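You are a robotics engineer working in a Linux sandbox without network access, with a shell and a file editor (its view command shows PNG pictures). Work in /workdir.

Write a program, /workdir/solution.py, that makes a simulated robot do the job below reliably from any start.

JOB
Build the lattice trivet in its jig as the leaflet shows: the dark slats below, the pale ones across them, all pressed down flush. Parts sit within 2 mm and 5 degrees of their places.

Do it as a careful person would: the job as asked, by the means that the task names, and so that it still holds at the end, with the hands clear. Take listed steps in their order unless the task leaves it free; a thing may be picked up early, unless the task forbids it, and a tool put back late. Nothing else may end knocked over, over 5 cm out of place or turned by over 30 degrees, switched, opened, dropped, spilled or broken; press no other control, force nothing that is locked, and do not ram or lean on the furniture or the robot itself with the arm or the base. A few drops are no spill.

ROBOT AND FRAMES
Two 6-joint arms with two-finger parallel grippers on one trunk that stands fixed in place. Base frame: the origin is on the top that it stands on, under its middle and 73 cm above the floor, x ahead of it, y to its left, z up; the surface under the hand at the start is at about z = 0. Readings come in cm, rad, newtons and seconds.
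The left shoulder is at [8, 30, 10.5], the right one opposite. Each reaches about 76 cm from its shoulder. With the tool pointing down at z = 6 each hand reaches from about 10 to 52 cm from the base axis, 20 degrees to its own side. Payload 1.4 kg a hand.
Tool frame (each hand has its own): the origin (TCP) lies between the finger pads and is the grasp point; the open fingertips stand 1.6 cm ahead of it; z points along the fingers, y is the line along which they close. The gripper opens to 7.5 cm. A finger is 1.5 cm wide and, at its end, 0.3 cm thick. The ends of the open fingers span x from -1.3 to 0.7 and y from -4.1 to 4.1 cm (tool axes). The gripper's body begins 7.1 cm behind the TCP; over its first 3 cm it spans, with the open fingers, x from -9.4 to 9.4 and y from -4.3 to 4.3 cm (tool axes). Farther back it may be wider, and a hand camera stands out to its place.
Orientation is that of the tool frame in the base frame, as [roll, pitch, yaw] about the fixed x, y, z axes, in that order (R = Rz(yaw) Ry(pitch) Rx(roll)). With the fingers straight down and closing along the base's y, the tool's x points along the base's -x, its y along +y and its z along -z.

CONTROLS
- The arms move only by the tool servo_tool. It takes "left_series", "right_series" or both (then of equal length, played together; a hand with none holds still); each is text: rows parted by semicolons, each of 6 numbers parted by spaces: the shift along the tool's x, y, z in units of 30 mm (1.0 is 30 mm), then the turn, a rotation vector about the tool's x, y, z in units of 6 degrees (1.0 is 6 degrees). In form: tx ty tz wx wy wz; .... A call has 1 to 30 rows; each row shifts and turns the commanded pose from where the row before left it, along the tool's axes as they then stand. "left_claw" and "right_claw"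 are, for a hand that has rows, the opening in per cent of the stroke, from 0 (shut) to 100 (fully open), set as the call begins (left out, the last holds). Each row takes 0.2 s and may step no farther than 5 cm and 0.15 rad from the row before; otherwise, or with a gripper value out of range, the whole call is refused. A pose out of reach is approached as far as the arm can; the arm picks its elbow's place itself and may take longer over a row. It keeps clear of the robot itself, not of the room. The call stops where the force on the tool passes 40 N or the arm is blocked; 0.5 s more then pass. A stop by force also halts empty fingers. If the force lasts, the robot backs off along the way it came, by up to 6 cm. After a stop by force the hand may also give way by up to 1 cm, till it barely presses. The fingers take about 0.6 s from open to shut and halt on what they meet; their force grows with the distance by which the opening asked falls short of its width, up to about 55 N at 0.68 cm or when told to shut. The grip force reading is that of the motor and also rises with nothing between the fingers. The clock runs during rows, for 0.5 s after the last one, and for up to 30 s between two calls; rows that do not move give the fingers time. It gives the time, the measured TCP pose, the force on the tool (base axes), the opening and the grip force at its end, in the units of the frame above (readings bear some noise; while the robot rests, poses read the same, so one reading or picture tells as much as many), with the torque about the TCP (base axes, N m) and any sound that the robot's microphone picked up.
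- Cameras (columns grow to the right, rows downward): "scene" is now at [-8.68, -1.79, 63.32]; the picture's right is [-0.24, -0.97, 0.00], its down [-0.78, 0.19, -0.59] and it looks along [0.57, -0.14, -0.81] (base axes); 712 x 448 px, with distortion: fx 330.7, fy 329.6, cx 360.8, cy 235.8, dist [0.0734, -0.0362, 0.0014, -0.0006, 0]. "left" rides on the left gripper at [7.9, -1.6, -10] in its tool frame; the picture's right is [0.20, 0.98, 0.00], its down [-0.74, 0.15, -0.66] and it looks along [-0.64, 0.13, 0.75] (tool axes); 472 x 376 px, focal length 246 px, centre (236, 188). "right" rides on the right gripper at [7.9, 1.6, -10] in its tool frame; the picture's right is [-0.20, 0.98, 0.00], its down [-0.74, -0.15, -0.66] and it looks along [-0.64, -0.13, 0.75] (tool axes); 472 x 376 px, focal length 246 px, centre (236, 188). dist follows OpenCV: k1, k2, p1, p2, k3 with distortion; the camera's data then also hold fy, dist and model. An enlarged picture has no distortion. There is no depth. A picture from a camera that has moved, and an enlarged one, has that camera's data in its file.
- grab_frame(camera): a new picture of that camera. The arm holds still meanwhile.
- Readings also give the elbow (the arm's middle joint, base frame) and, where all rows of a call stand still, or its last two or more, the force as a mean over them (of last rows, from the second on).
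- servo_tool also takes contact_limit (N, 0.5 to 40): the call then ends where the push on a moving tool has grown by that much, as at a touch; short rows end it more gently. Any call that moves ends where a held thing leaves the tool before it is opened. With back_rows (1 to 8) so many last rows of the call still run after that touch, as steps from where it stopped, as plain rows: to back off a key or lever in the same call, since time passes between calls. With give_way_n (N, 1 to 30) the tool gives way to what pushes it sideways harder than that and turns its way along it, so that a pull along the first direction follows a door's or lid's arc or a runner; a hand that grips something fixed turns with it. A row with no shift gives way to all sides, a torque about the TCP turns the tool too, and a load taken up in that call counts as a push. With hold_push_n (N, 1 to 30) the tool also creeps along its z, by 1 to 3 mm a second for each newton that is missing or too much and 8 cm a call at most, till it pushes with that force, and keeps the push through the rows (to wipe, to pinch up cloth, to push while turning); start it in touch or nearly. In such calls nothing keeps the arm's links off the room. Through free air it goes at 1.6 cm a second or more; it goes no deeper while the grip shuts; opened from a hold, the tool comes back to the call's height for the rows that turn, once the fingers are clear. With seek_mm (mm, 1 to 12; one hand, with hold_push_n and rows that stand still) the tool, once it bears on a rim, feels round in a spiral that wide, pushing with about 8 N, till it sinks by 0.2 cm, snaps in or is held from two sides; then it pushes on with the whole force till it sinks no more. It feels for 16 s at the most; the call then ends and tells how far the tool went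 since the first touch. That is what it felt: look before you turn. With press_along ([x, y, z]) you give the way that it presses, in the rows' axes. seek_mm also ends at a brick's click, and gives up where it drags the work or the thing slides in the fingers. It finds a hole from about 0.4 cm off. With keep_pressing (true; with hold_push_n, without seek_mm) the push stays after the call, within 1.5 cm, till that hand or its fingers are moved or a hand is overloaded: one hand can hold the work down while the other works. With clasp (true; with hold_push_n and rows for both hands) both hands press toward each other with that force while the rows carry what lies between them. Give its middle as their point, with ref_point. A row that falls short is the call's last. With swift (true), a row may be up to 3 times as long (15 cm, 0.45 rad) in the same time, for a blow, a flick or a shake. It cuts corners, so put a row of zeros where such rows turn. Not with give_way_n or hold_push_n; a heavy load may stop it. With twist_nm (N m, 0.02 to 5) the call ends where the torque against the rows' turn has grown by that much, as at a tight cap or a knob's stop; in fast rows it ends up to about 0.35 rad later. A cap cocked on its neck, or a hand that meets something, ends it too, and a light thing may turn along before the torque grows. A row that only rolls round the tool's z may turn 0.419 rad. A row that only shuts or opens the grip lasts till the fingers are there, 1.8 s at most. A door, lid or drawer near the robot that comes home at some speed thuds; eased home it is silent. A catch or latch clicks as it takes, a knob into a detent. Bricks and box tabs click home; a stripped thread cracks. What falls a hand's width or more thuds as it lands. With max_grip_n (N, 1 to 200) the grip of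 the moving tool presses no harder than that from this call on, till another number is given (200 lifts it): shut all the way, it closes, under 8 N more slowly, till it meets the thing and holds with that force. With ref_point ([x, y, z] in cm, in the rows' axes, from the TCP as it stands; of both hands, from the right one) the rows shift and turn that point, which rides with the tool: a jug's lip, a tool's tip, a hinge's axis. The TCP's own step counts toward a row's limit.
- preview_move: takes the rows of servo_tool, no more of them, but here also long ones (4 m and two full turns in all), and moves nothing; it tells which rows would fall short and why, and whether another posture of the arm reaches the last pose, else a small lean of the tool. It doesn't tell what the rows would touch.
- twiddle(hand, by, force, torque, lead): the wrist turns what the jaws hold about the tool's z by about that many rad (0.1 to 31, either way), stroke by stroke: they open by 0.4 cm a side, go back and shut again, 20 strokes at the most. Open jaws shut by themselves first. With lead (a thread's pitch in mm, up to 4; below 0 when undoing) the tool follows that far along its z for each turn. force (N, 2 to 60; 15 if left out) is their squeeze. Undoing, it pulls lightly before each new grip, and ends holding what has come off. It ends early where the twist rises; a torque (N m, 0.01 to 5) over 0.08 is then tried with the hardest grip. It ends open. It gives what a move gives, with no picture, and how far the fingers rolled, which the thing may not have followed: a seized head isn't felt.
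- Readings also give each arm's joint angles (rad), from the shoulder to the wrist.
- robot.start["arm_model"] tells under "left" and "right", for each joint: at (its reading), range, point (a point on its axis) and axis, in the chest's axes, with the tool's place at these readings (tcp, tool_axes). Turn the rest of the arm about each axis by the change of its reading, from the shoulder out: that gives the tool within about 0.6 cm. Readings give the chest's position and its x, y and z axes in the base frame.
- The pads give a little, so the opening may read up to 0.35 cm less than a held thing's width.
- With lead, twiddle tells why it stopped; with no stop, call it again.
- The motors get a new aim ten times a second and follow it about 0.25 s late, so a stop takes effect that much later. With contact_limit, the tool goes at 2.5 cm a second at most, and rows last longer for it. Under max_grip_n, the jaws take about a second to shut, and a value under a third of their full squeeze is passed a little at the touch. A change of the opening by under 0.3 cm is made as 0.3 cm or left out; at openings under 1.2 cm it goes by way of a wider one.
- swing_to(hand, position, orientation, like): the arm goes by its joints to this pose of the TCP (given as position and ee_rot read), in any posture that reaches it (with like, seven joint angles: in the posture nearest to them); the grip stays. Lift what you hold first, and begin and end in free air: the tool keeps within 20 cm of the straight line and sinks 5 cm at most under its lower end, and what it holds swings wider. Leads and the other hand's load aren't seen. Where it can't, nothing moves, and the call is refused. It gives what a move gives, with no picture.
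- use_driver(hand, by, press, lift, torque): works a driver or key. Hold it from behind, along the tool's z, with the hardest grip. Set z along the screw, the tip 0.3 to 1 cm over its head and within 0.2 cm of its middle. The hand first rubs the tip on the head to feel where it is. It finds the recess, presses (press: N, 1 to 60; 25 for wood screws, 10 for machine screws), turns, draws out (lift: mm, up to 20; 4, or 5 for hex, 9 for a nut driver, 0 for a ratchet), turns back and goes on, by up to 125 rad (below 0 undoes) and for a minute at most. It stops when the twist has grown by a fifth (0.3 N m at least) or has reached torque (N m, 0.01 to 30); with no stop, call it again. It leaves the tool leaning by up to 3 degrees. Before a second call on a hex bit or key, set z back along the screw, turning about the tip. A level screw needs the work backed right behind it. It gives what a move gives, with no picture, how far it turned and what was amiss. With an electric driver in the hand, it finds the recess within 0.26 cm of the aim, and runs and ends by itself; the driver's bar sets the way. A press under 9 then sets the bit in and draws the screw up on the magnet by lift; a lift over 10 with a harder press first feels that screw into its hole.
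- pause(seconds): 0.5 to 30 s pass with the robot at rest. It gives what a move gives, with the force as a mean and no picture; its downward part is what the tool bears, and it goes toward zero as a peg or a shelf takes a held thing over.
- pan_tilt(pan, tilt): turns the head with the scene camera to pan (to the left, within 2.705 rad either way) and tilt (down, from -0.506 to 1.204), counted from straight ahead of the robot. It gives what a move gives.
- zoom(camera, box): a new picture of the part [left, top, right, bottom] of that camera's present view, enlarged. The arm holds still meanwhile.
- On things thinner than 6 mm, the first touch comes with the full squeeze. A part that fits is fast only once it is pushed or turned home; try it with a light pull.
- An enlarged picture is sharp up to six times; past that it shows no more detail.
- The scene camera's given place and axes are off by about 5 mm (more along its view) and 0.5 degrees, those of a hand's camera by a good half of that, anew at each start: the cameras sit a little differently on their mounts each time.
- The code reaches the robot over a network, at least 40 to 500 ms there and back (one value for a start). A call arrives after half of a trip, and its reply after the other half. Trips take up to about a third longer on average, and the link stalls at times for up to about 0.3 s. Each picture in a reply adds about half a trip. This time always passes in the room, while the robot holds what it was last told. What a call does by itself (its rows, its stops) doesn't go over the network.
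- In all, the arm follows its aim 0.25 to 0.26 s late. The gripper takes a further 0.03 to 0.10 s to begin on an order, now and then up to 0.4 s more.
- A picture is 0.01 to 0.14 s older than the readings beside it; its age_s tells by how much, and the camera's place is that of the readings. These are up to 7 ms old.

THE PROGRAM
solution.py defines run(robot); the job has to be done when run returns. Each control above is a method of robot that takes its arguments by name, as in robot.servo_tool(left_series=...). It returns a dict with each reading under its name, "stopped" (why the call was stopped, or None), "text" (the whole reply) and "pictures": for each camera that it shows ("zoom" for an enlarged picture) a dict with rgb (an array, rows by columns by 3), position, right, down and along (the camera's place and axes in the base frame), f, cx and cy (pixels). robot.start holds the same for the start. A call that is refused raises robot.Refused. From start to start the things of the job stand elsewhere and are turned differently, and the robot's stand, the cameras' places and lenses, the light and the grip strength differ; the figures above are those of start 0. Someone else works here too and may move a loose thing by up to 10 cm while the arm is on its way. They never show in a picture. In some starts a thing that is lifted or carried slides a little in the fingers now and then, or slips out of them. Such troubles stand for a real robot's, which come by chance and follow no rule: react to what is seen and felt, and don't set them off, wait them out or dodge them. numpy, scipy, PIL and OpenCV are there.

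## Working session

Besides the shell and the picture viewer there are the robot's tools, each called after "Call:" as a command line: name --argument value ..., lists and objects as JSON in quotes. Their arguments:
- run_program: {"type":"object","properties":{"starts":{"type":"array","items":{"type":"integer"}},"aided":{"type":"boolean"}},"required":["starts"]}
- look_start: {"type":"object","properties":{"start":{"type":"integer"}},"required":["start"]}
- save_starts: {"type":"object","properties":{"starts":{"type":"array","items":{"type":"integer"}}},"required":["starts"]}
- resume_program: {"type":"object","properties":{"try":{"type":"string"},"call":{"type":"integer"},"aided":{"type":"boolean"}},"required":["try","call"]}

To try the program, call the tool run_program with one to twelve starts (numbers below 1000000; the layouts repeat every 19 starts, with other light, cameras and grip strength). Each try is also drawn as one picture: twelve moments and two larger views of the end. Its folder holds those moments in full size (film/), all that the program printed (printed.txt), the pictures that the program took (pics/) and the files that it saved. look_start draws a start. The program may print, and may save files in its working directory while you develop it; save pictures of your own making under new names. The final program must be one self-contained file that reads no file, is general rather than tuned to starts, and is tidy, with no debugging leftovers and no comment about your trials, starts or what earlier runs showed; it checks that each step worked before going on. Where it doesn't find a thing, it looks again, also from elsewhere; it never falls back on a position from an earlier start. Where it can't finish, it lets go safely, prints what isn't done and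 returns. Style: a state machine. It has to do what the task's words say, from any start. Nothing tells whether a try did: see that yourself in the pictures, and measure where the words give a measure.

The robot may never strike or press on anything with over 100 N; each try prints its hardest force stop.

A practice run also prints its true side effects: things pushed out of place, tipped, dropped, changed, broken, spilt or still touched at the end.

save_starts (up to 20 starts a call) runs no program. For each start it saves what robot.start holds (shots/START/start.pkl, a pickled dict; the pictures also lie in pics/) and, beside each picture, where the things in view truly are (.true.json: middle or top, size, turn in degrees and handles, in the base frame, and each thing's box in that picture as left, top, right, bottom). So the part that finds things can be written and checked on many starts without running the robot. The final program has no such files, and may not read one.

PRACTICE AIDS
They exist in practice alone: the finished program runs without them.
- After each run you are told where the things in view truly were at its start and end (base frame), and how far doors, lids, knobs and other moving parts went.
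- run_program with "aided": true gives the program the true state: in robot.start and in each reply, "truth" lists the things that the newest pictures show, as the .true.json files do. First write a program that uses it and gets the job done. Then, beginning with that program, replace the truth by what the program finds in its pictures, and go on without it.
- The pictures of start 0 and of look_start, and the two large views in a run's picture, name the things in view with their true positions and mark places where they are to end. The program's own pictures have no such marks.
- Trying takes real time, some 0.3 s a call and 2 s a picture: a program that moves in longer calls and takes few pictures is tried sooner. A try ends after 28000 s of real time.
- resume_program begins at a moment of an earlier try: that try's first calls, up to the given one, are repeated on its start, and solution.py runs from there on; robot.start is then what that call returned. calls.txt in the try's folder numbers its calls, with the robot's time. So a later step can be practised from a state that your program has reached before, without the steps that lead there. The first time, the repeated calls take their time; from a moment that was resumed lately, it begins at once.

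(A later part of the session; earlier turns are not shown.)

View /workdir/tmp/m0.png

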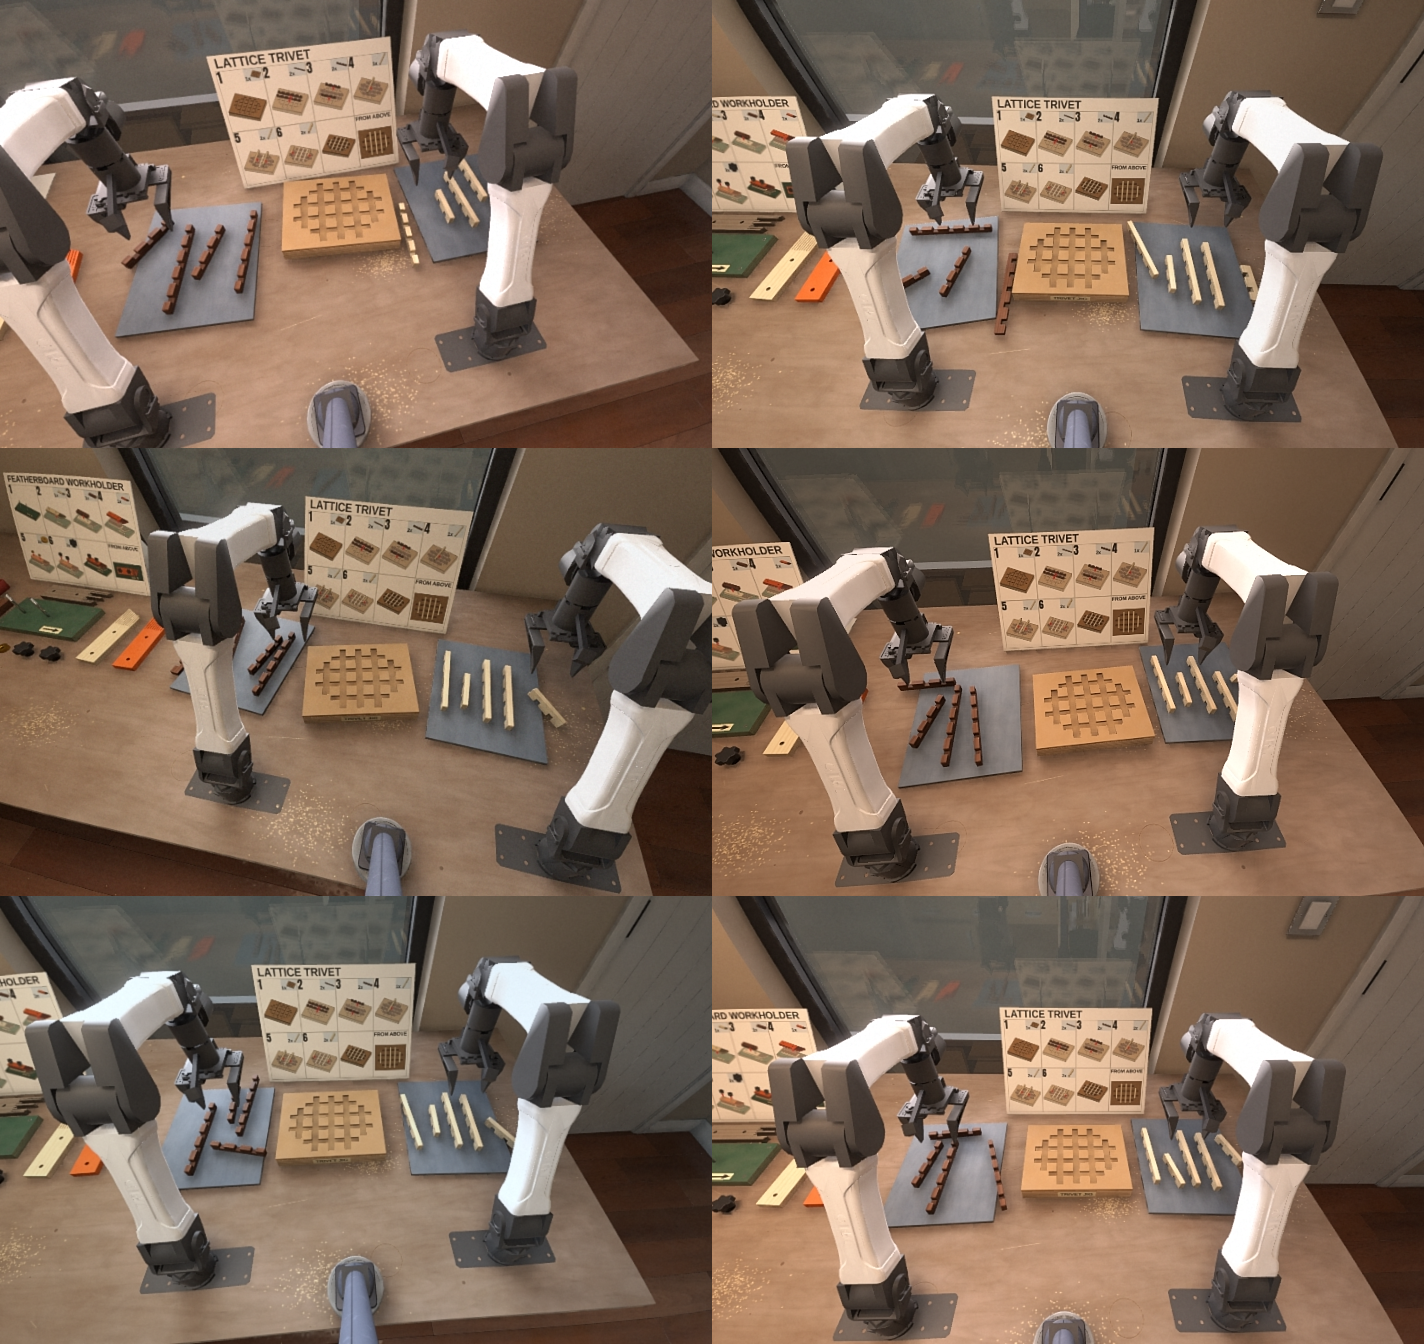

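View /workdir/tmp/m6.png

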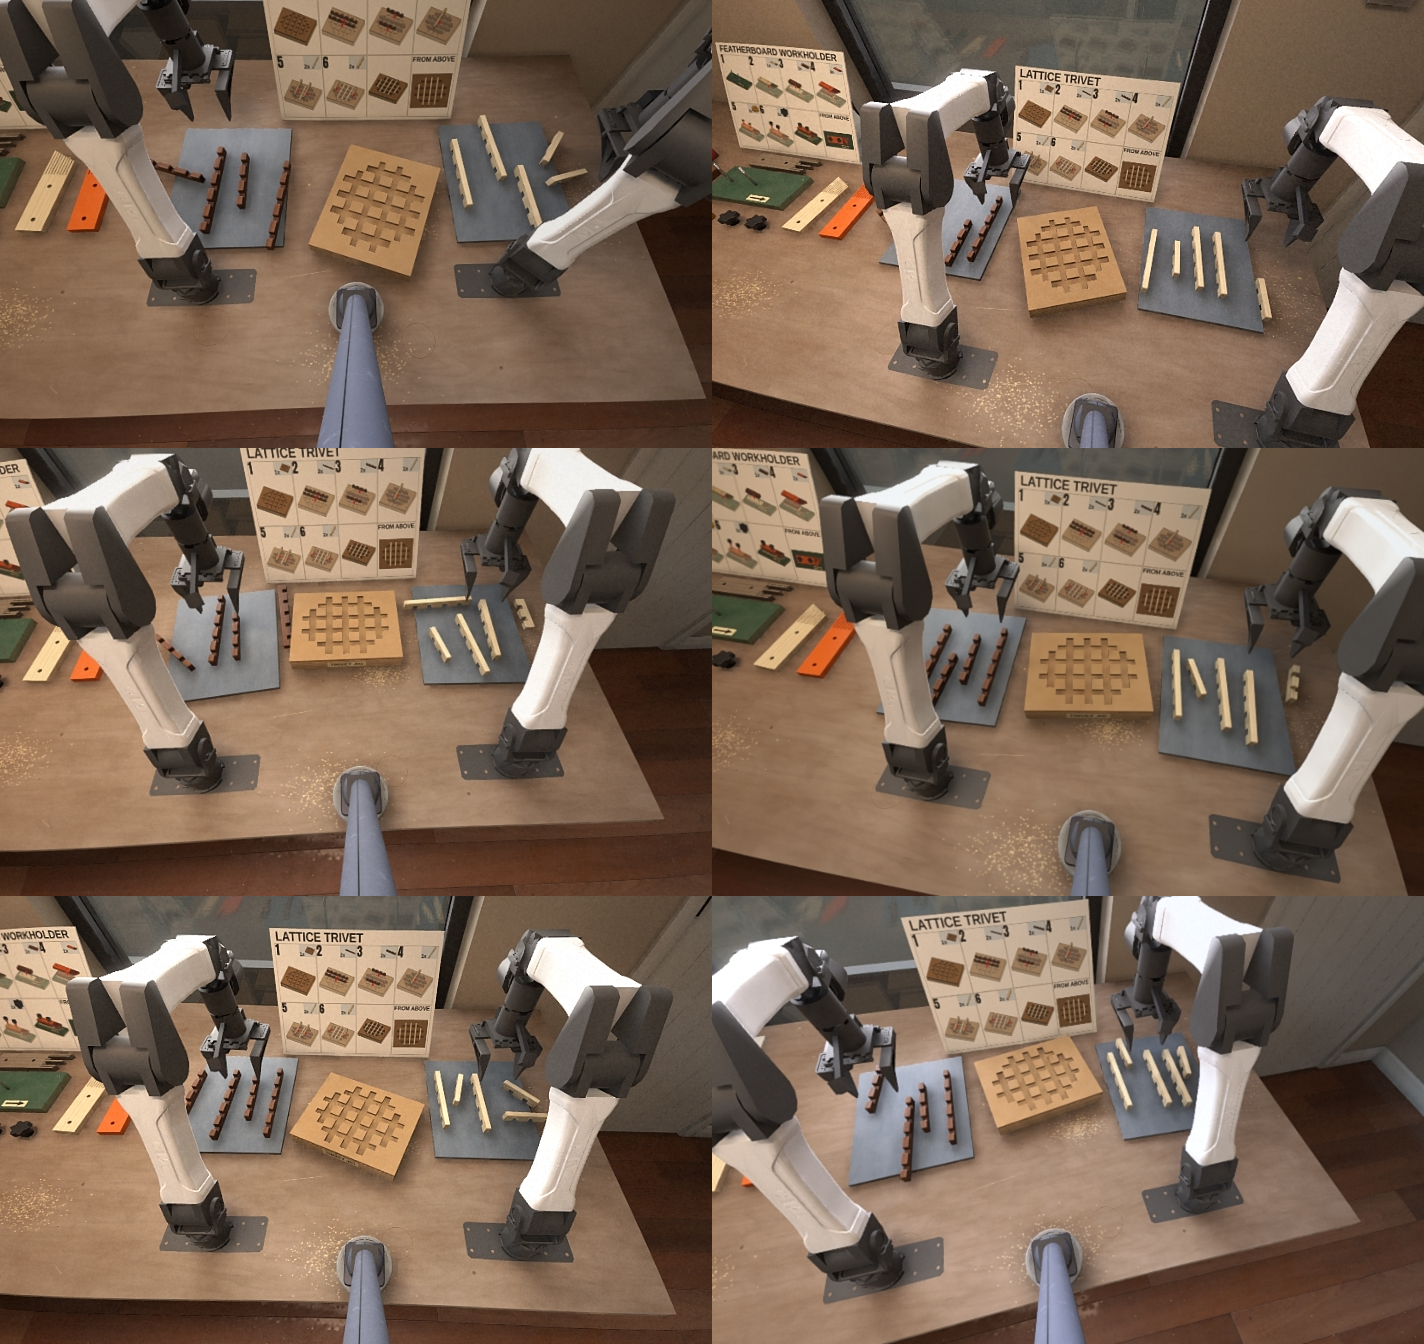

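View /workdir/tmp/m12.png

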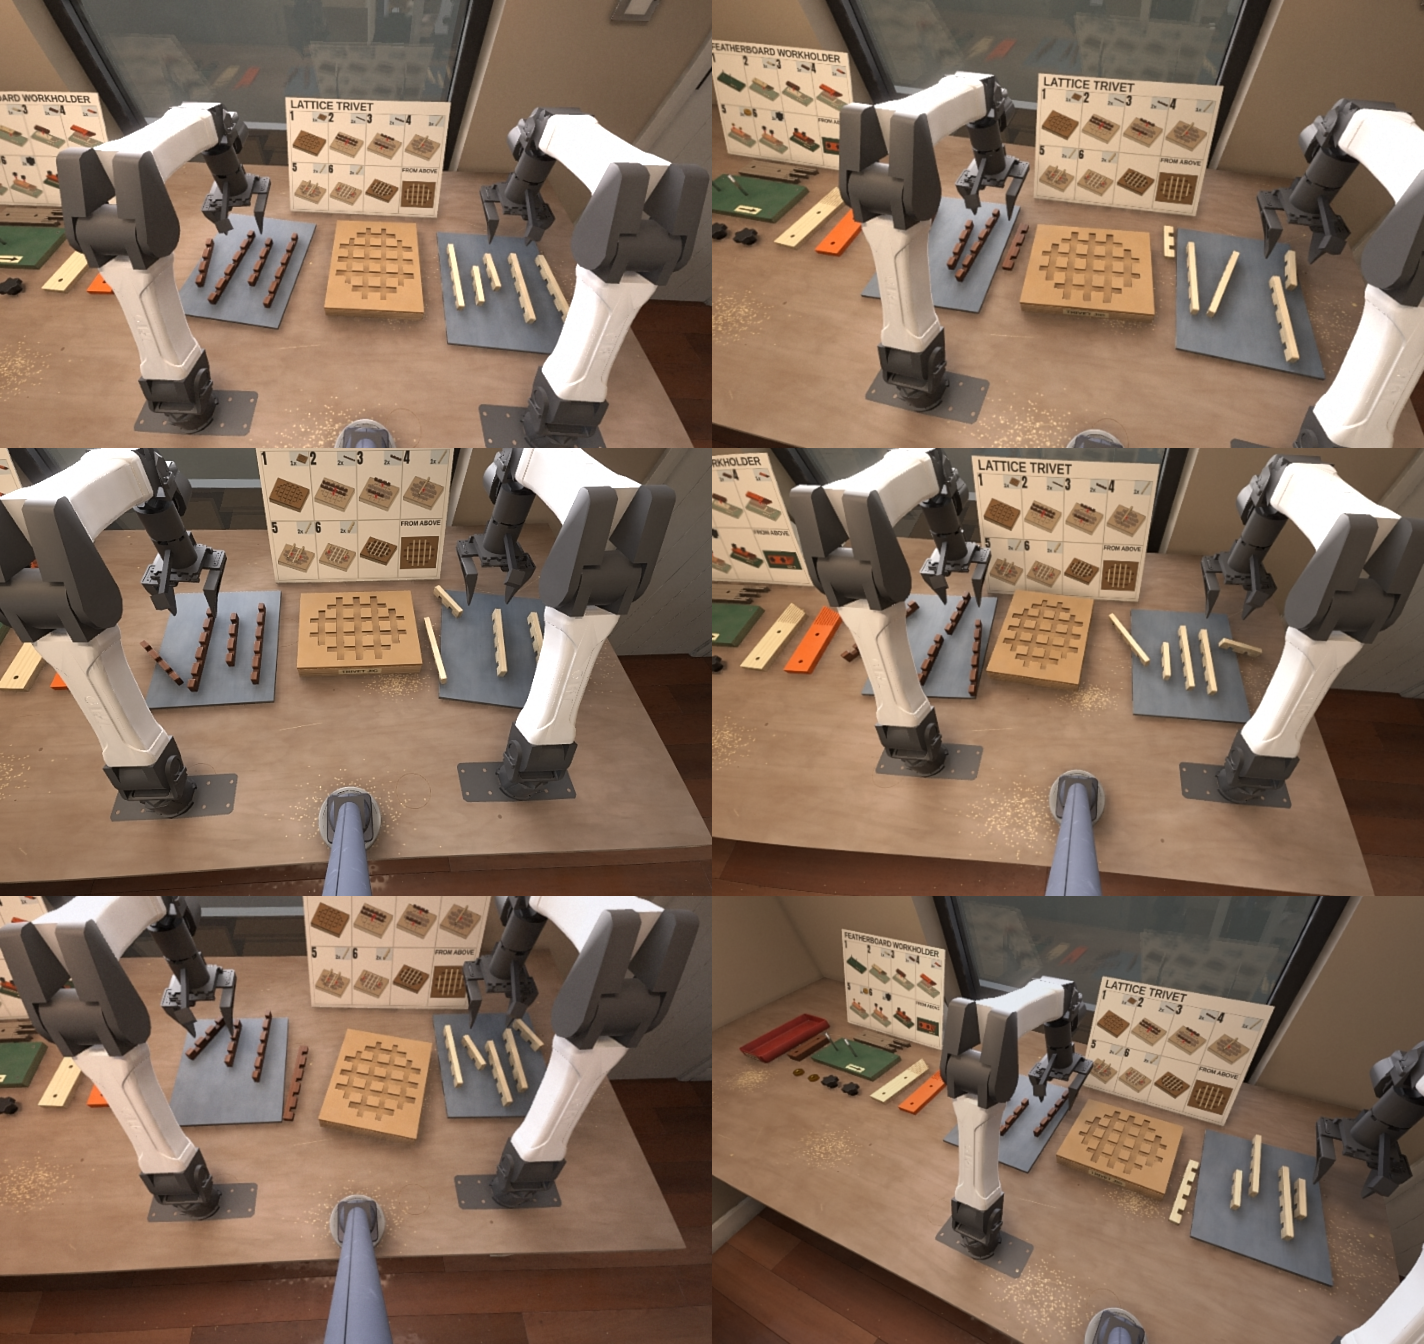

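```bash
cd /workdir; cat > solution.py <<'EOF'
import pickle, numpy as np
def run(robot):
    print([a for a in dir(robot) if not a.startswith('_')])
    print(robot.start.get('truth'))
    out=[]
    for box in ([280,92,450,215],[282,100,366,160],[362,100,446,160],[282,150,366,212],[362,150,446,212],[296,215,424,305],[265,245,325,340],[410,215,560,320],[190,215,290,300]):
        r=robot.zoom(camera='scene',box=box)
        p=r['pictures']['zoom']
        print({k:(v if k!='rgb' else v.shape) for k,v in p.items()})
        out.append(r)
    print(r.keys()); print(r['text'])
    r=robot.grab_frame(camera='left'); print(r['text'])
    r=robot.zoom(camera='left',box=[100,0,372,220]); p=r['pictures']['zoom'];print({k:(v if k!='rgb' else v.shape) for k,v in p.items()})
    pickle.dump(out,open('out.pkl','wb'))
EOF
```

```text
(no output)
```

Call:
run_program --starts '[1]' --aided true

```text
start 1: the program ran to its end; ended at 2 s after 11 calls; force stops 0; side effects: none; picture: runs/003_start1/film.png
truly, at the start (base frame, cm): trivet jig middle [35.0, 2.0, 2.0], turned -90.0 degrees; long walnut slat middle [44.1, 34.5, 2.0], turned -85.0 degrees; long walnut slat middle [26.9, 17.0, 0.6], turned 1.0 degrees; short walnut slat middle [31.3, 29.7, 2.0], turned -11.0 degrees; short walnut slat middle [26.9, 41.4, 2.0], turned 131.0 degrees; long maple slat middle [39.1, -15.7, 2.0], turned -164.0 degrees; long maple slat middle [33.0, -26.6, 2.0], turned -2.0 degrees; long maple slat middle [31.9, -31.3, 2.0], turned -3.0 degrees; short maple slat middle [31.6, -21.7, 2.0], turned -4.0 degrees; short maple slat middle [30.4, -40.2, 0.6], turned 176.0 degrees; dark slat board middle [33.2, 33.2, 0.5], turned -80.0 degrees; pale slat board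 middle [33.0, -26.6, 0.5], turned -93.0 degrees; orange featherboard middle [33.4, 61.0, 0.7], turned 1.0 degrees; trivet leaflet middle [62.5, 2.0, 13.3], turned -90.0 degrees; new featherboard middle [33.4, 70.5, 0.7], turned -4.0 degrees
truly, at the end (base frame, cm): trivet jig middle [35.0, 2.0, 2.0], turned -90.0 degrees; long walnut slat middle [44.1, 34.5, 2.0], turned -85.0 degrees; long walnut slat middle [26.9, 17.0, 0.6], turned 1.0 degrees; short walnut slat middle [31.3, 29.7, 2.0], turned -11.0 degrees; short walnut slat middle [26.9, 41.4, 2.0], turned 131.0 degrees; long maple slat middle [39.1, -15.7, 2.0], turned -164.0 degrees; long maple slat middle [33.0, -26.6, 2.0], turned -2.0 degrees; long maple slat middle [31.9, -31.3, 2.0], turned -3.0 degrees; short maple slat middle [31.6, -21.7, 2.0], turned -4.0 degrees; short maple slat middle [30.4, -40.2, 0.6], turned 176.0 degrees; dark slat board middle [33.2, 33.2, 0.5], turned -80.0 degrees; pale slat board middle [33.0, -26.6, 0.5], turned -93.0 degrees; orange featherboard middle [33.4, 61.0, 0.7], turned 1.0 degrees; trivet leaflet middle [62.5, 2.0, 13.3], turned -90.0 degrees; new featherboard middle [33.4, 70.5, 0.7], turned -4.0 degrees
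0.5, 'cy': 525.5, 'age_s': 0.048, 'rgb': (449, 712, 3)}
{'position': array([-8.16,  0.22, 63.72]), 'right': array([ 0.0286, -0.9996,  0.    ]), 'down': array([-0.7748, -0.0222, -0.6318]), 'along': array([ 0.6315,  0.0181, -0.7751]), 'f': 2266.5, 'cx': 632.3, 'cy': 1020.6, 'age_s': 0.045, 'rgb': (449, 712, 3)}
{'position': array([-8.16,  0.22, 63.72]), 'right': array([ 0.0286, -0.9996,  0.    ]), 'down': array([-0.7748, -0.0222, -0.6318]), 'along': array([ 0.6315,  0.0181, -0.7751]), 'f': 2266.5, 'cx': 31.3, 'cy': 1020.6, 'age_s': 0.031, 'rgb': (449, 712, 3)}
{'position': array([-8.16,  0.22, 63.72]), 'right': array([ 0.0286, -0.9996,  0.    ]), 'down': array([-0.7748, -0.0222, -0.6318]), 'along': array([ 0.6315,  0.0181, -0.7751]), 'f': 2168.7, 'cx': 621.3, 'cy': 621.3, 'age_s': 0.027, 'rgb': (449, 712, 3)}
{'position': array([-8.16,  0.22, 63.72]), 'right': array([ 0.0286, -0.9996,  0.    ]), 'down': array([-0.7748, -0.0222, -0.6318]), 'along': array([ 0.6315,  0.0181, -0.7751]), 'f': 2168.7, 'cx': 44.2, 'cy': 621.3, 'age_s': 0.046, 'rgb': (449, 712, 3)}
{'position': array([-8.16,  0.22, 63.72]), 'right': array([ 0.0286, -0.9996,  0.    ]), 'down': array([-0.7748, -0.0222, -0.6318]), 'along': array([ 0.6315,  0.0181, -0.7751]), 'f': 1493.6, 'cx': 359.7, 'cy': 104.0, 'age_s': 0.032, 'rgb': (449, 712, 3)}
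{'position': array([-8.16,  0.22, 63.72]), 'right': array([ 0.0286, -0.9996,  0.    ]), 'down': array([-0.7748, -0.0222, -0.6318]), 'along': array([ 0.6315,  0.0181, -0.7751]), 'f': 1424.0, 'cx': 666.5, 'cy': -43.6, 'age_s': 0.028, 'rgb': (449, 712, 3)}
{'position': array([-8.16,  0.22, 63.72]), 'right': array([ 0.0286, -0.9996,  0.    ]), 'down': array([-0.7748, -0.0222, -0.6318]), 'along': array([ 0.6315,  0.0181, -0.7751]), 'f': 1283.4, 'cx': -166.6, 'cy': 89.3, 'age_s': 0.048, 'rgb': (449, 712, 3)}
{'position': array([-8.16,  0.22, 63.72]), 'right': array([ 0.0286, -0.9996,  0.    ]), 'down': array([-0.7748, -0.0222, -0.6318]), 'along': array([ 0.6315,  0.0181, -0.7751]), 'f': 1584.7, 'cx': 985.6, 'cy': 110.3, 'age_s': 0.034, 'rgb': (449, 712, 3)}
dict_keys(['stopped', 'text', '5.30 times; it has an f, cx and cy of its own', 'truth', 'pictures'])
5.30 times; it has an f, cx and cy of its own
taken
{'position': array([32.05, 28.03, 21.08]), 'right': array([-2.019e-01,  9.795e-01,  2.000e-04]), 'down': array([0.7549, 0.1555, 0.6372]), 'along': array([ 0.624 ,  0.1288, -0.7708]), 'f': 420.9, 'cx': 236.0, 'cy': 321.3, 'age_s': 0.039, 'rgb': (376, 472, 3)}
```

```bash
cd /workdir; ls -R runs/003_start1; cat runs/003_start1/calls.txt; head -c 1500 runs/003_start1/printed.txt; python3 -c "
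import cv2,numpy as np,glob
fs=sorted(glob.glob('runs/003_start1/pics/*zoom*.png'))
ims=[cv2.imread(f) for f in fs]
cv2.imwrite('tmp/a.png',np.vstack([np.hstack(ims[1:3]),np.hstack(ims[3:5])]))
cv2.imwrite('tmp/b.png',np.vstack([np.hstack(ims[5:7]),np.hstack(ims[7:9])]))
"
```

```text
runs/003_start1:
calls.txt
film
film.png
out.pkl
pics
printed.txt
solution.py

runs/003_start1/film:
00_0s.png
01_0s.png
02_0s.png
03_0s.png
04_0s.png
05_0s.png
06_2s.png
07_2s.png
08_2s.png
09_2s.png
10_2s.png
11_2s.png

runs/003_start1/pics:
000_left.json
000_left.png
000_right.json
000_right.png
000_scene.json
000_scene.png
001_zoom.json
001_zoom.png
002_zoom.json
002_zoom.png
003_zoom.json
003_zoom.png
004_zoom.json
004_zoom.png
005_zoom.json
005_zoom.png
006_zoom.json
006_zoom.png
007_zoom.json
007_zoom.png
008_zoom.json
008_zoom.png
009_zoom.json
009_zoom.png
010_left.json
010_left.png
011_zoom.json
011_zoom.png
1 0.1 s zoom
2 0.3 s zoom
3 0.5 s zoom
4 0.8 s zoom
5 1.0 s zoom
6 1.2 s zoom
7 1.4 s zoom
8 1.7 s zoom
9 1.9 s zoom
10 2.1 s grab_frame
11 2.3 s zoom
['Refused', 'start']
[{'name': 'trivet jig', 'centre': [35.0, 2.0, 2.0], 'size': [26.0, 21.0, 3.9], 'yaw': -90.0, 'tilt': 0, 'foot_top_z': [0.0, 3.9]}, {'name': 'long walnut slat', 'centre': [44.1, 34.5, 2.0], 'size': [21.0, 1.2, 2.2], 'yaw': -85.0, 'tilt': 0, 'foot_top_z': [0.9, 3.1]}, {'name': 'long walnut slat', 'centre': [26.9, 17.0, 0.6], 'size': [21.0, 1.2, 2.2], 'yaw': 1.0, 'tilt': 90, 'foot_top_z': [0.0, 1.2]}, {'name': 'short walnut slat', 'centre': [31.3, 29.7, 2.0], 'size': [13.5, 1.2, 2.2], 'yaw': -11.0, 'tilt': 0, 'foot_top_z': [0.9, 3.1]}, {'name': 'short walnut slat', 'centre': [26.9, 41.4, 2.0], 'size': [13.5, 1.2, 2.2], 'yaw': 131.0, 'tilt': 0, 'foot_top_z': [0.9, 3.1]}, {'name': 'long maple slat', 'centre': [39.1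, -15.7, 2.0], 'size': [17.5, 1.2, 2.2], 'yaw': -164.0, 'tilt': 0, 'foot_top_z': [0.9, 3.1]}, {'name': 'long maple slat', 'centre': [33.0, -26.6, 2.0], 'size': [17.5, 1.2, 2.2], 'yaw': -2.0, 'tilt': 0, 'foot_top_z': [0.9, 3.1]}, {'name': 'long maple slat', 'centre': [31.9, -31.3, 2.0], 'size': [17.5, 1.2, 2.2], 'yaw': -3.0, 'tilt': 0, 'foot_top_z': [0.9, 3.1]}, {'name': 'short maple slat', 'centre': [31.6, -21.7, 2.0], 'size': [9.5, 1.2, 2.2], 'yaw': -4.0, 'tilt': 0, 'foot_top_z': [0.9, 3.1]}, {'name': 'short maple slat', 'centre': [30.4, -40.2, 0.6], 'size': [9.5, 1.2, 2.2], 'yaw': 176.0, 'tilt': 90, 'foot_top_z': [0.0, 1.2]}, {'name': 'dark slat board', 'centre': [33.2, 33.2, 0.5], 'size': [25.0, 31.0, 0.9], 'yaw': -80.0, 'tilt': 0, 'foot_top_z': [
```

View /workdir/tmp/a.png

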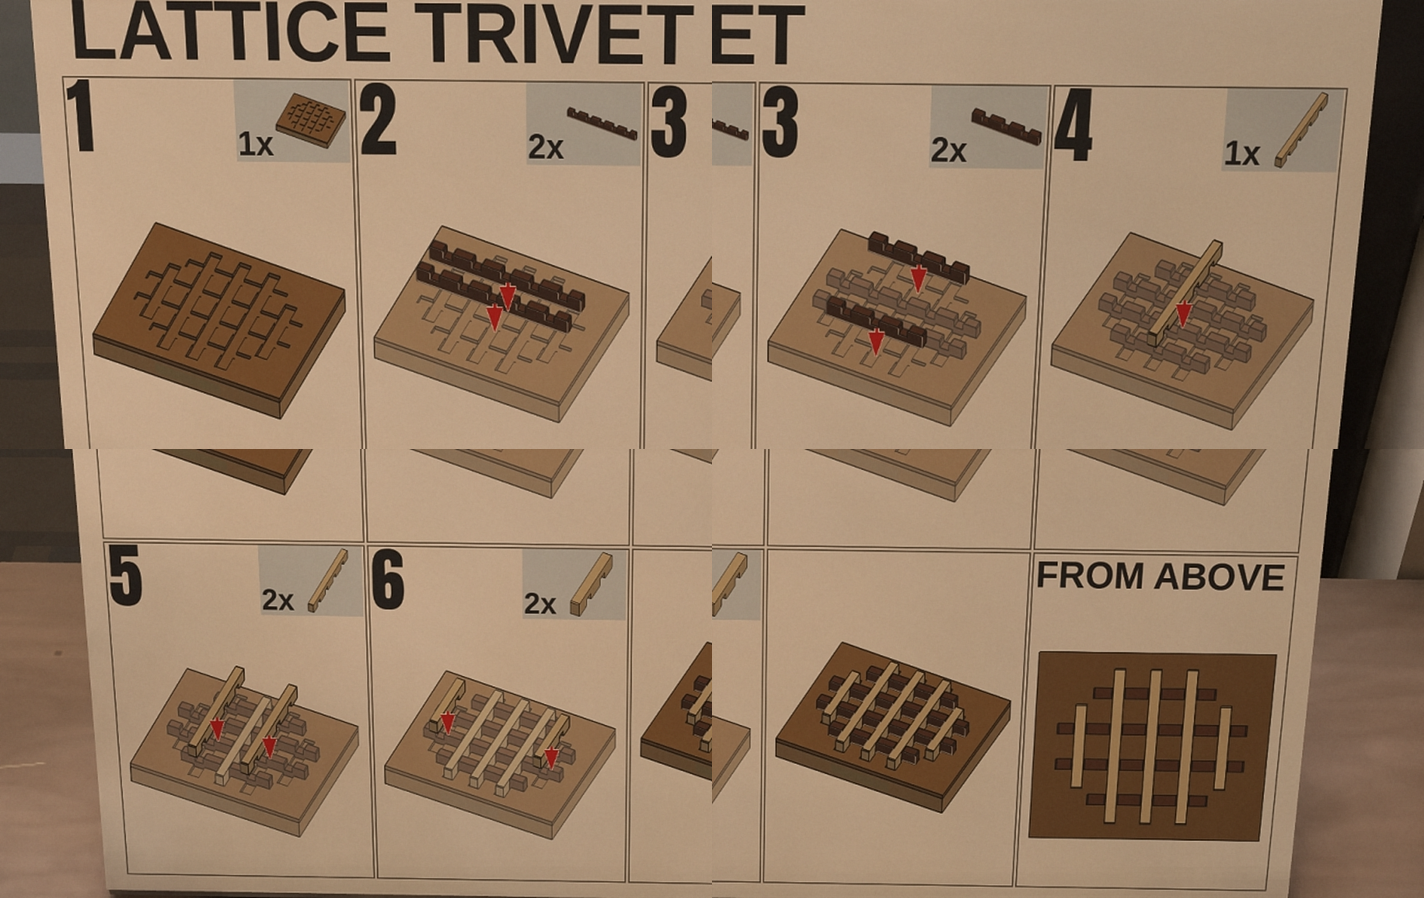

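View /workdir/tmp/b.png

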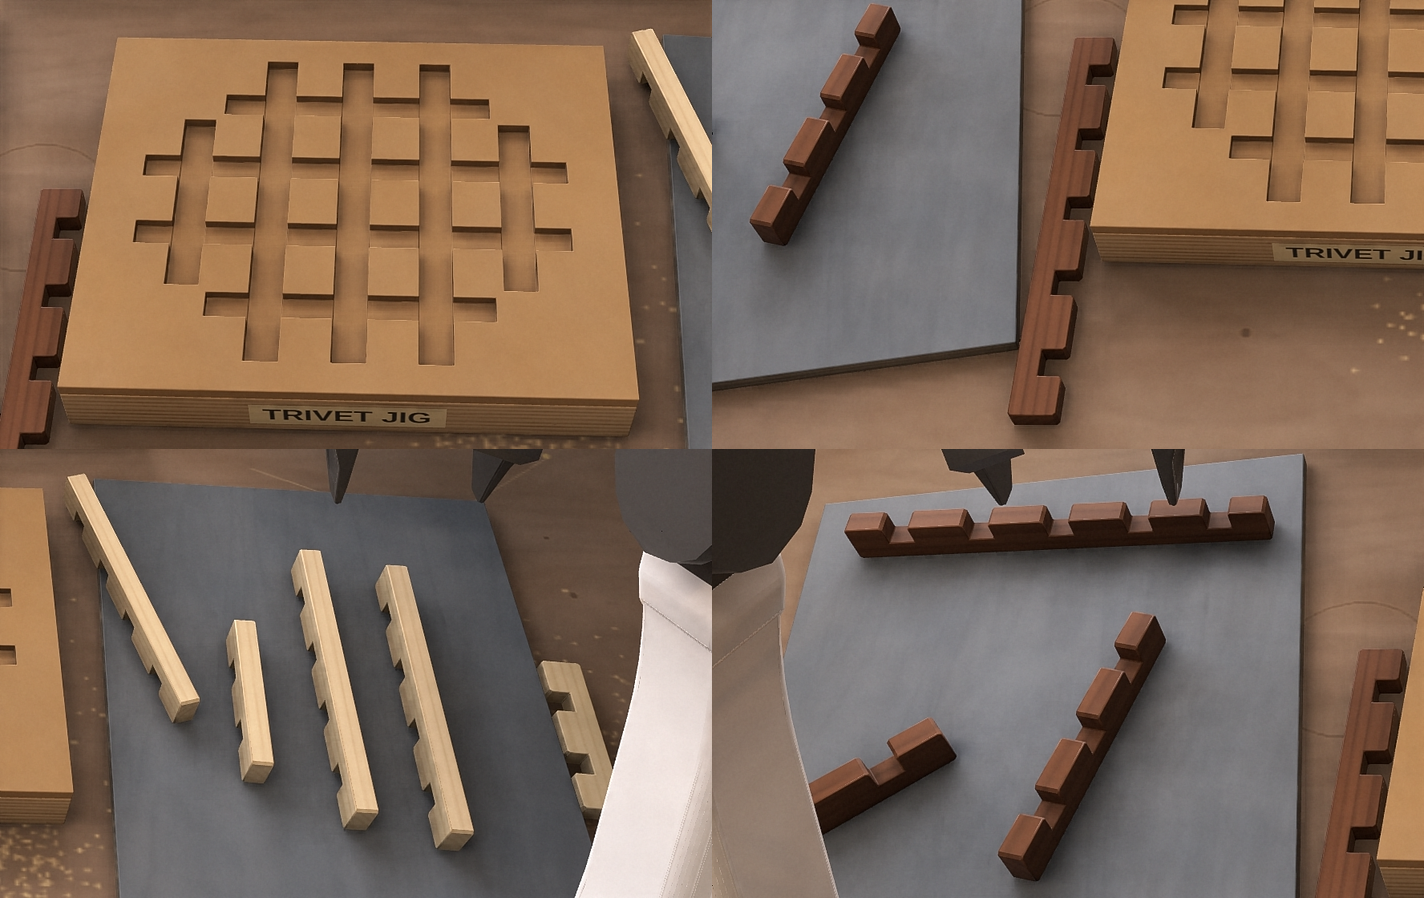

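View /workdir/runs/003_start1/film.png

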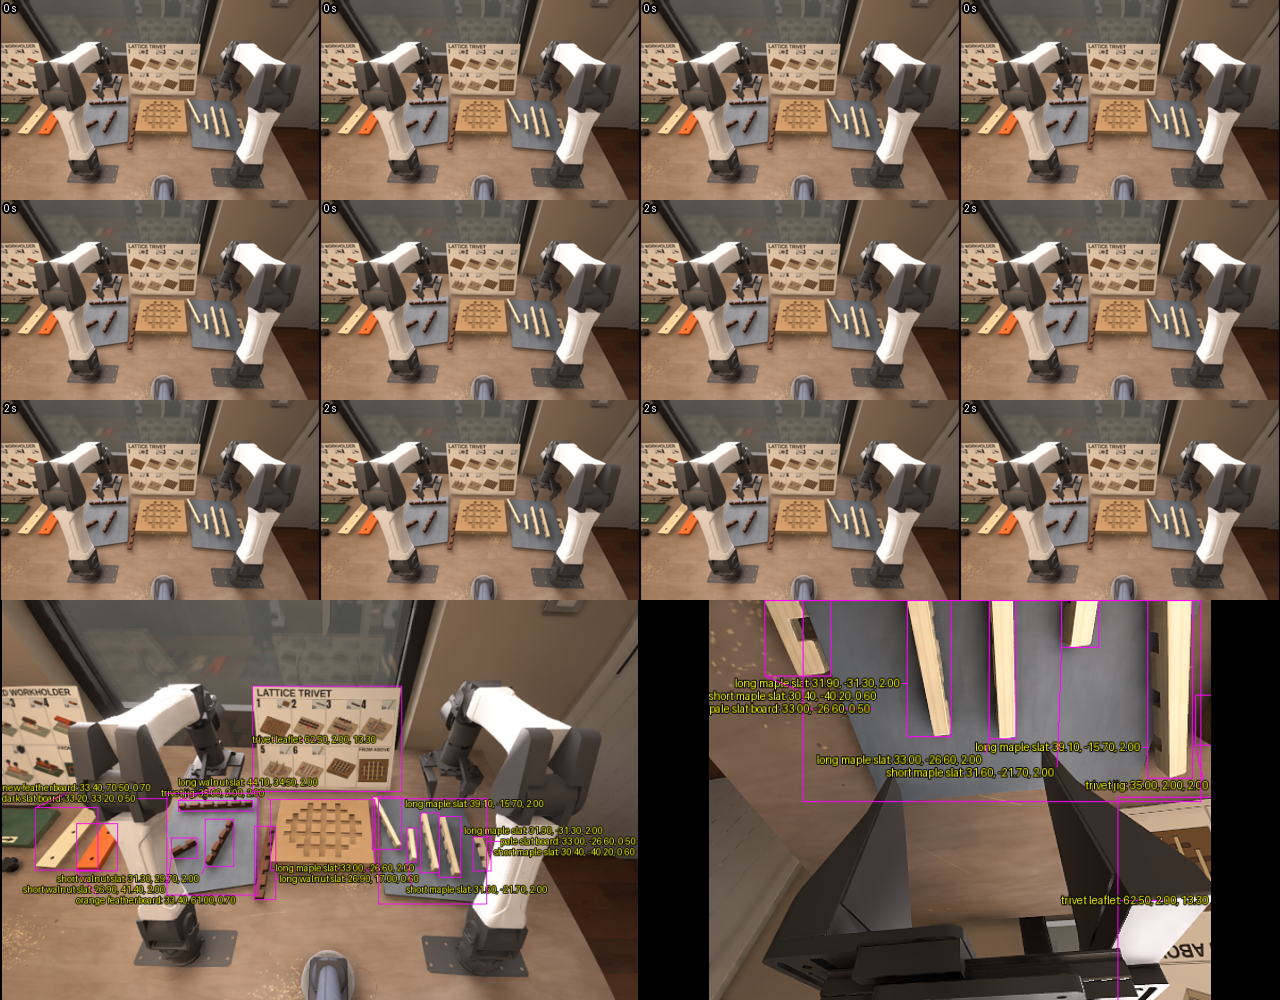

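```bash
cd /workdir; cat > tmp/meas.py <<'EOF'
import cv2,numpy as np,json
im=cv2.imread('runs/003_start1/pics/006_zoom.png'); c=json.load(open('runs/003_start1/pics/006_zoom.json'))
src=np.float32([[117,37.5],[603,46],[638,399],[57.5,386]])
S=50
dst=np.float32([[0,0],[26,0],[26,21],[0,21]])*S+50
H=cv2.getPerspectiveTransform(src,dst)
w=cv2.warpPerspective(im,H,(26*S+100,21*S+100),flags=cv2.INTER_CUBIC)
for i in range(-13,14):
    cv2.line(w,(50+(13+i)*S,0),(50+(13+i)*S,30),(255,255,255),1); cv2.putText(w,str(i),(50+(13+i)*S,45),0,0.4,(255,255,255))
for i in range(-10,11):
    y=int(50+(10.5+i)*S); cv2.line(w,(0,y),(30,y),(255,255,255),1); cv2.putText(w,str(i),(30,y),0,0.4,(255,255,255))
cv2.imwrite('tmp/a.png',w)
EOF
python3 tmp/meas.py
```

```text
(no output)
```

View /workdir/tmp/a.png

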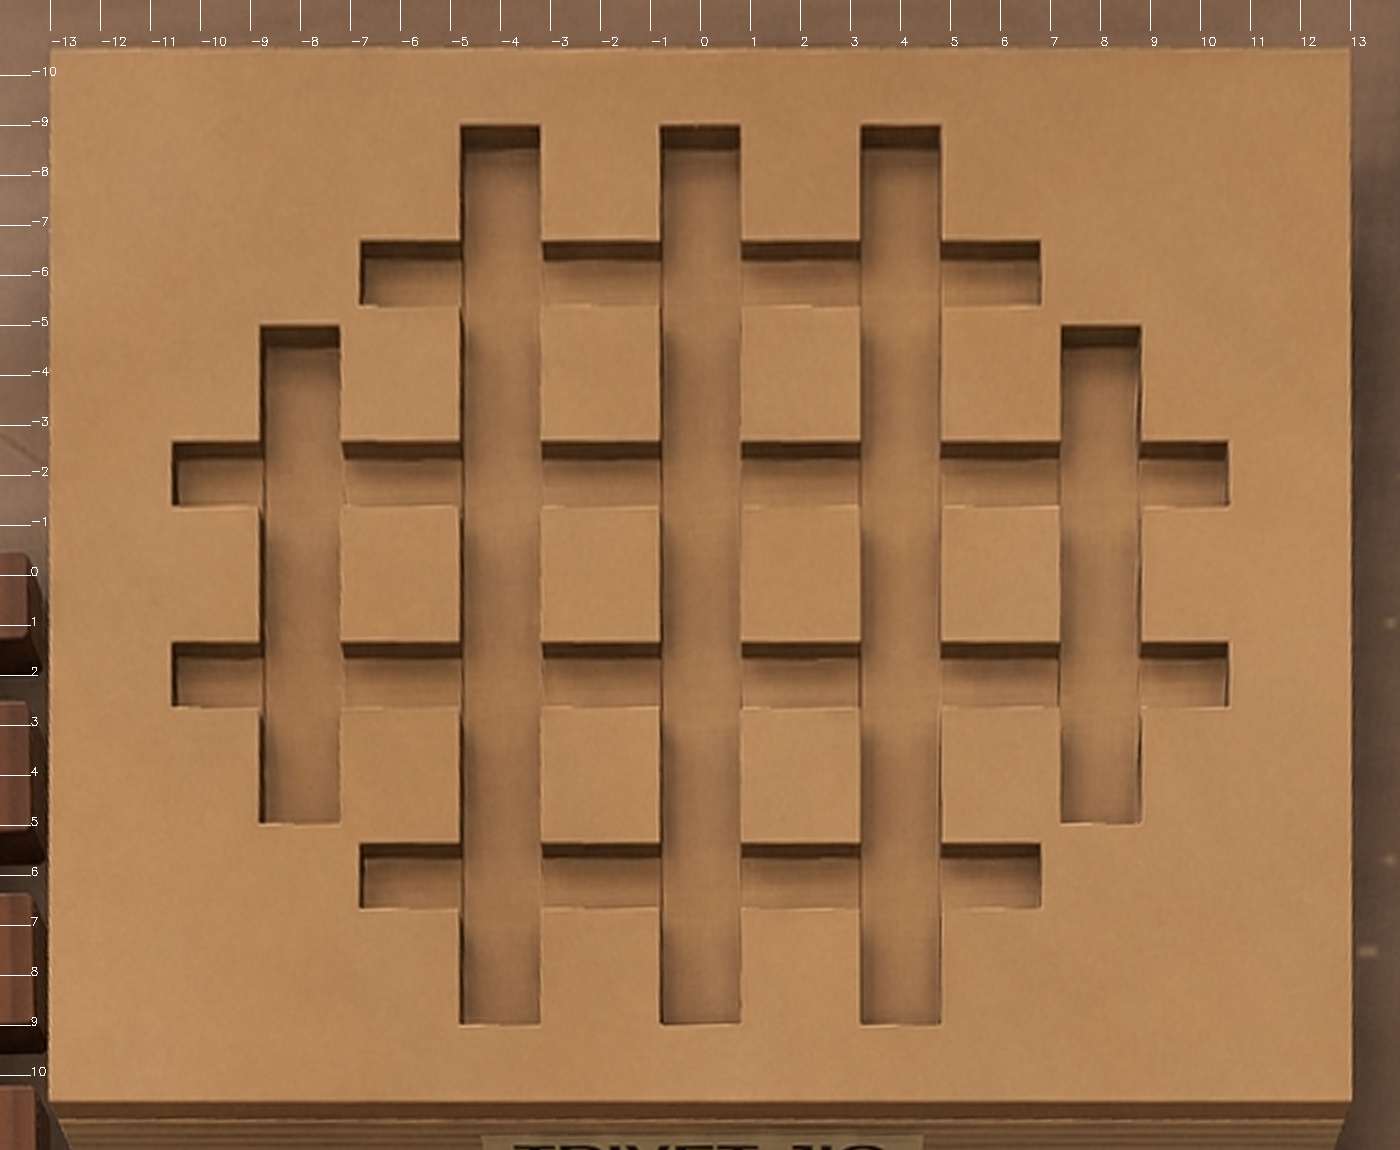

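```bash
cd /workdir; mkdir -p exp; cat > exp/base.py <<'EOF'
import pickle, numpy as np, time
from scipy.spatial.transform import Rotation as Rot
np.set_printoptions(precision=3,suppress=True,linewidth=200)
def pose(p,R):
    T=np.eye(4);T[:3,:3]=R;T[:3,3]=p;return T
def read(r,h): return pose(r[h+'_position'],Rot.from_euler('xyz',r[h+'_ee_rot']).as_matrix())
DOWN=np.diag([-1.,1,-1])
def down(p,yaw=0,lean=0,roll=0):
    return pose(p,Rot.from_euler('z',yaw,degrees=True).as_matrix()@Rot.from_euler('y',-lean,degrees=True).as_matrix()@Rot.from_euler('x',roll,degrees=True).as_matrix()@DOWN)
def rows(A,B,step=2.5,turn=0.12,n=None):
    rv=Rot.from_matrix(A[:3,:3].T@B[:3,:3]).as_rotvec()
    d=B[:3,3]-A[:3,3]
    n=n or int(max(1,np.ceil(np.linalg.norm(d)/step),np.ceil(np.linalg.norm(rv)/turn)))
    out=[];R=A[:3,:3]
    for i in range(n):
        out.append(list(R.T@d/n/3)+list(rv/n/np.radians(6)))
        R=R@Rot.from_rotvec(rv/n).as_matrix()
    return out
def txt(rs): return '; '.join(' '.join('%.5f'%v for v in r) for r in rs)
class Rec:
    def __init__(s,robot): s.r=robot;s.log=[('start',{},robot.start)];s.last=robot.start;s.Refused=robot.Refused;s.start=robot.start
    def __getattr__(s,n):
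        def f(**k):
            r=getattr(s.r,n)(**k); s.log.append((n,k,r))
            if 'left_position' in r: s.last=r
            return r
        return f
    def save(s): pickle.dump(s.log,open('log.pkl','wb'))
def diff(A,B):
    return B[:3,3]-A[:3,3], np.degrees(Rot.from_matrix(B[:3,:3]@A[:3,:3].T).as_rotvec())
EOF
cat > exp/e1.py <<'EOF'
def run(robot):
    R=Rec(robot)
    h='left'
    r=R.servo_tool(left_series='0 0 0 0 0 0'); print(r['text']); print(r.keys(), r['pictures'].keys())
    cmd=read(R.start,h)
    for i in range(3):
        r=R.servo_tool(left_series='0 0 0 0 0 0'); print('zero',*diff(cmd,read(r,h)))
    def go(T,tag='',**k):
        nonlocal cmd
        r=R.servo_tool(**{h+'_series':txt(rows(cmd,T))},**k); cmd=T
        print(tag,'cmd',T[:3,3],'err',*diff(cmd,read(r,h)),r['stopped'],r[h+'_wrist_force'],r[h+'_joint angles'],r['clock'])
        return r
    T=down([32,10,14],yaw=-30); go(T,'far')
    for i in range(2):
        r=R.servo_tool(left_series='0 0 0 0 0 0'); print('zero',*diff(cmd,read(r,h)))
    r=R.pause(seconds=2); print('pause',*diff(cmd,read(r,h)))
    for ax in range(3):
        for s in [1]*6+[-1]*10+[1]*4:
            T=cmd.copy();T[ax,3]+=0.1*s; go(T,'ax%d'%ax)
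    print(R.preview_move(left_series='-10 0 0 0 0 0')['text'])
    R.save()
EOF
cat exp/base.py exp/e1.py > solution.py
```

```text
(no output)
```

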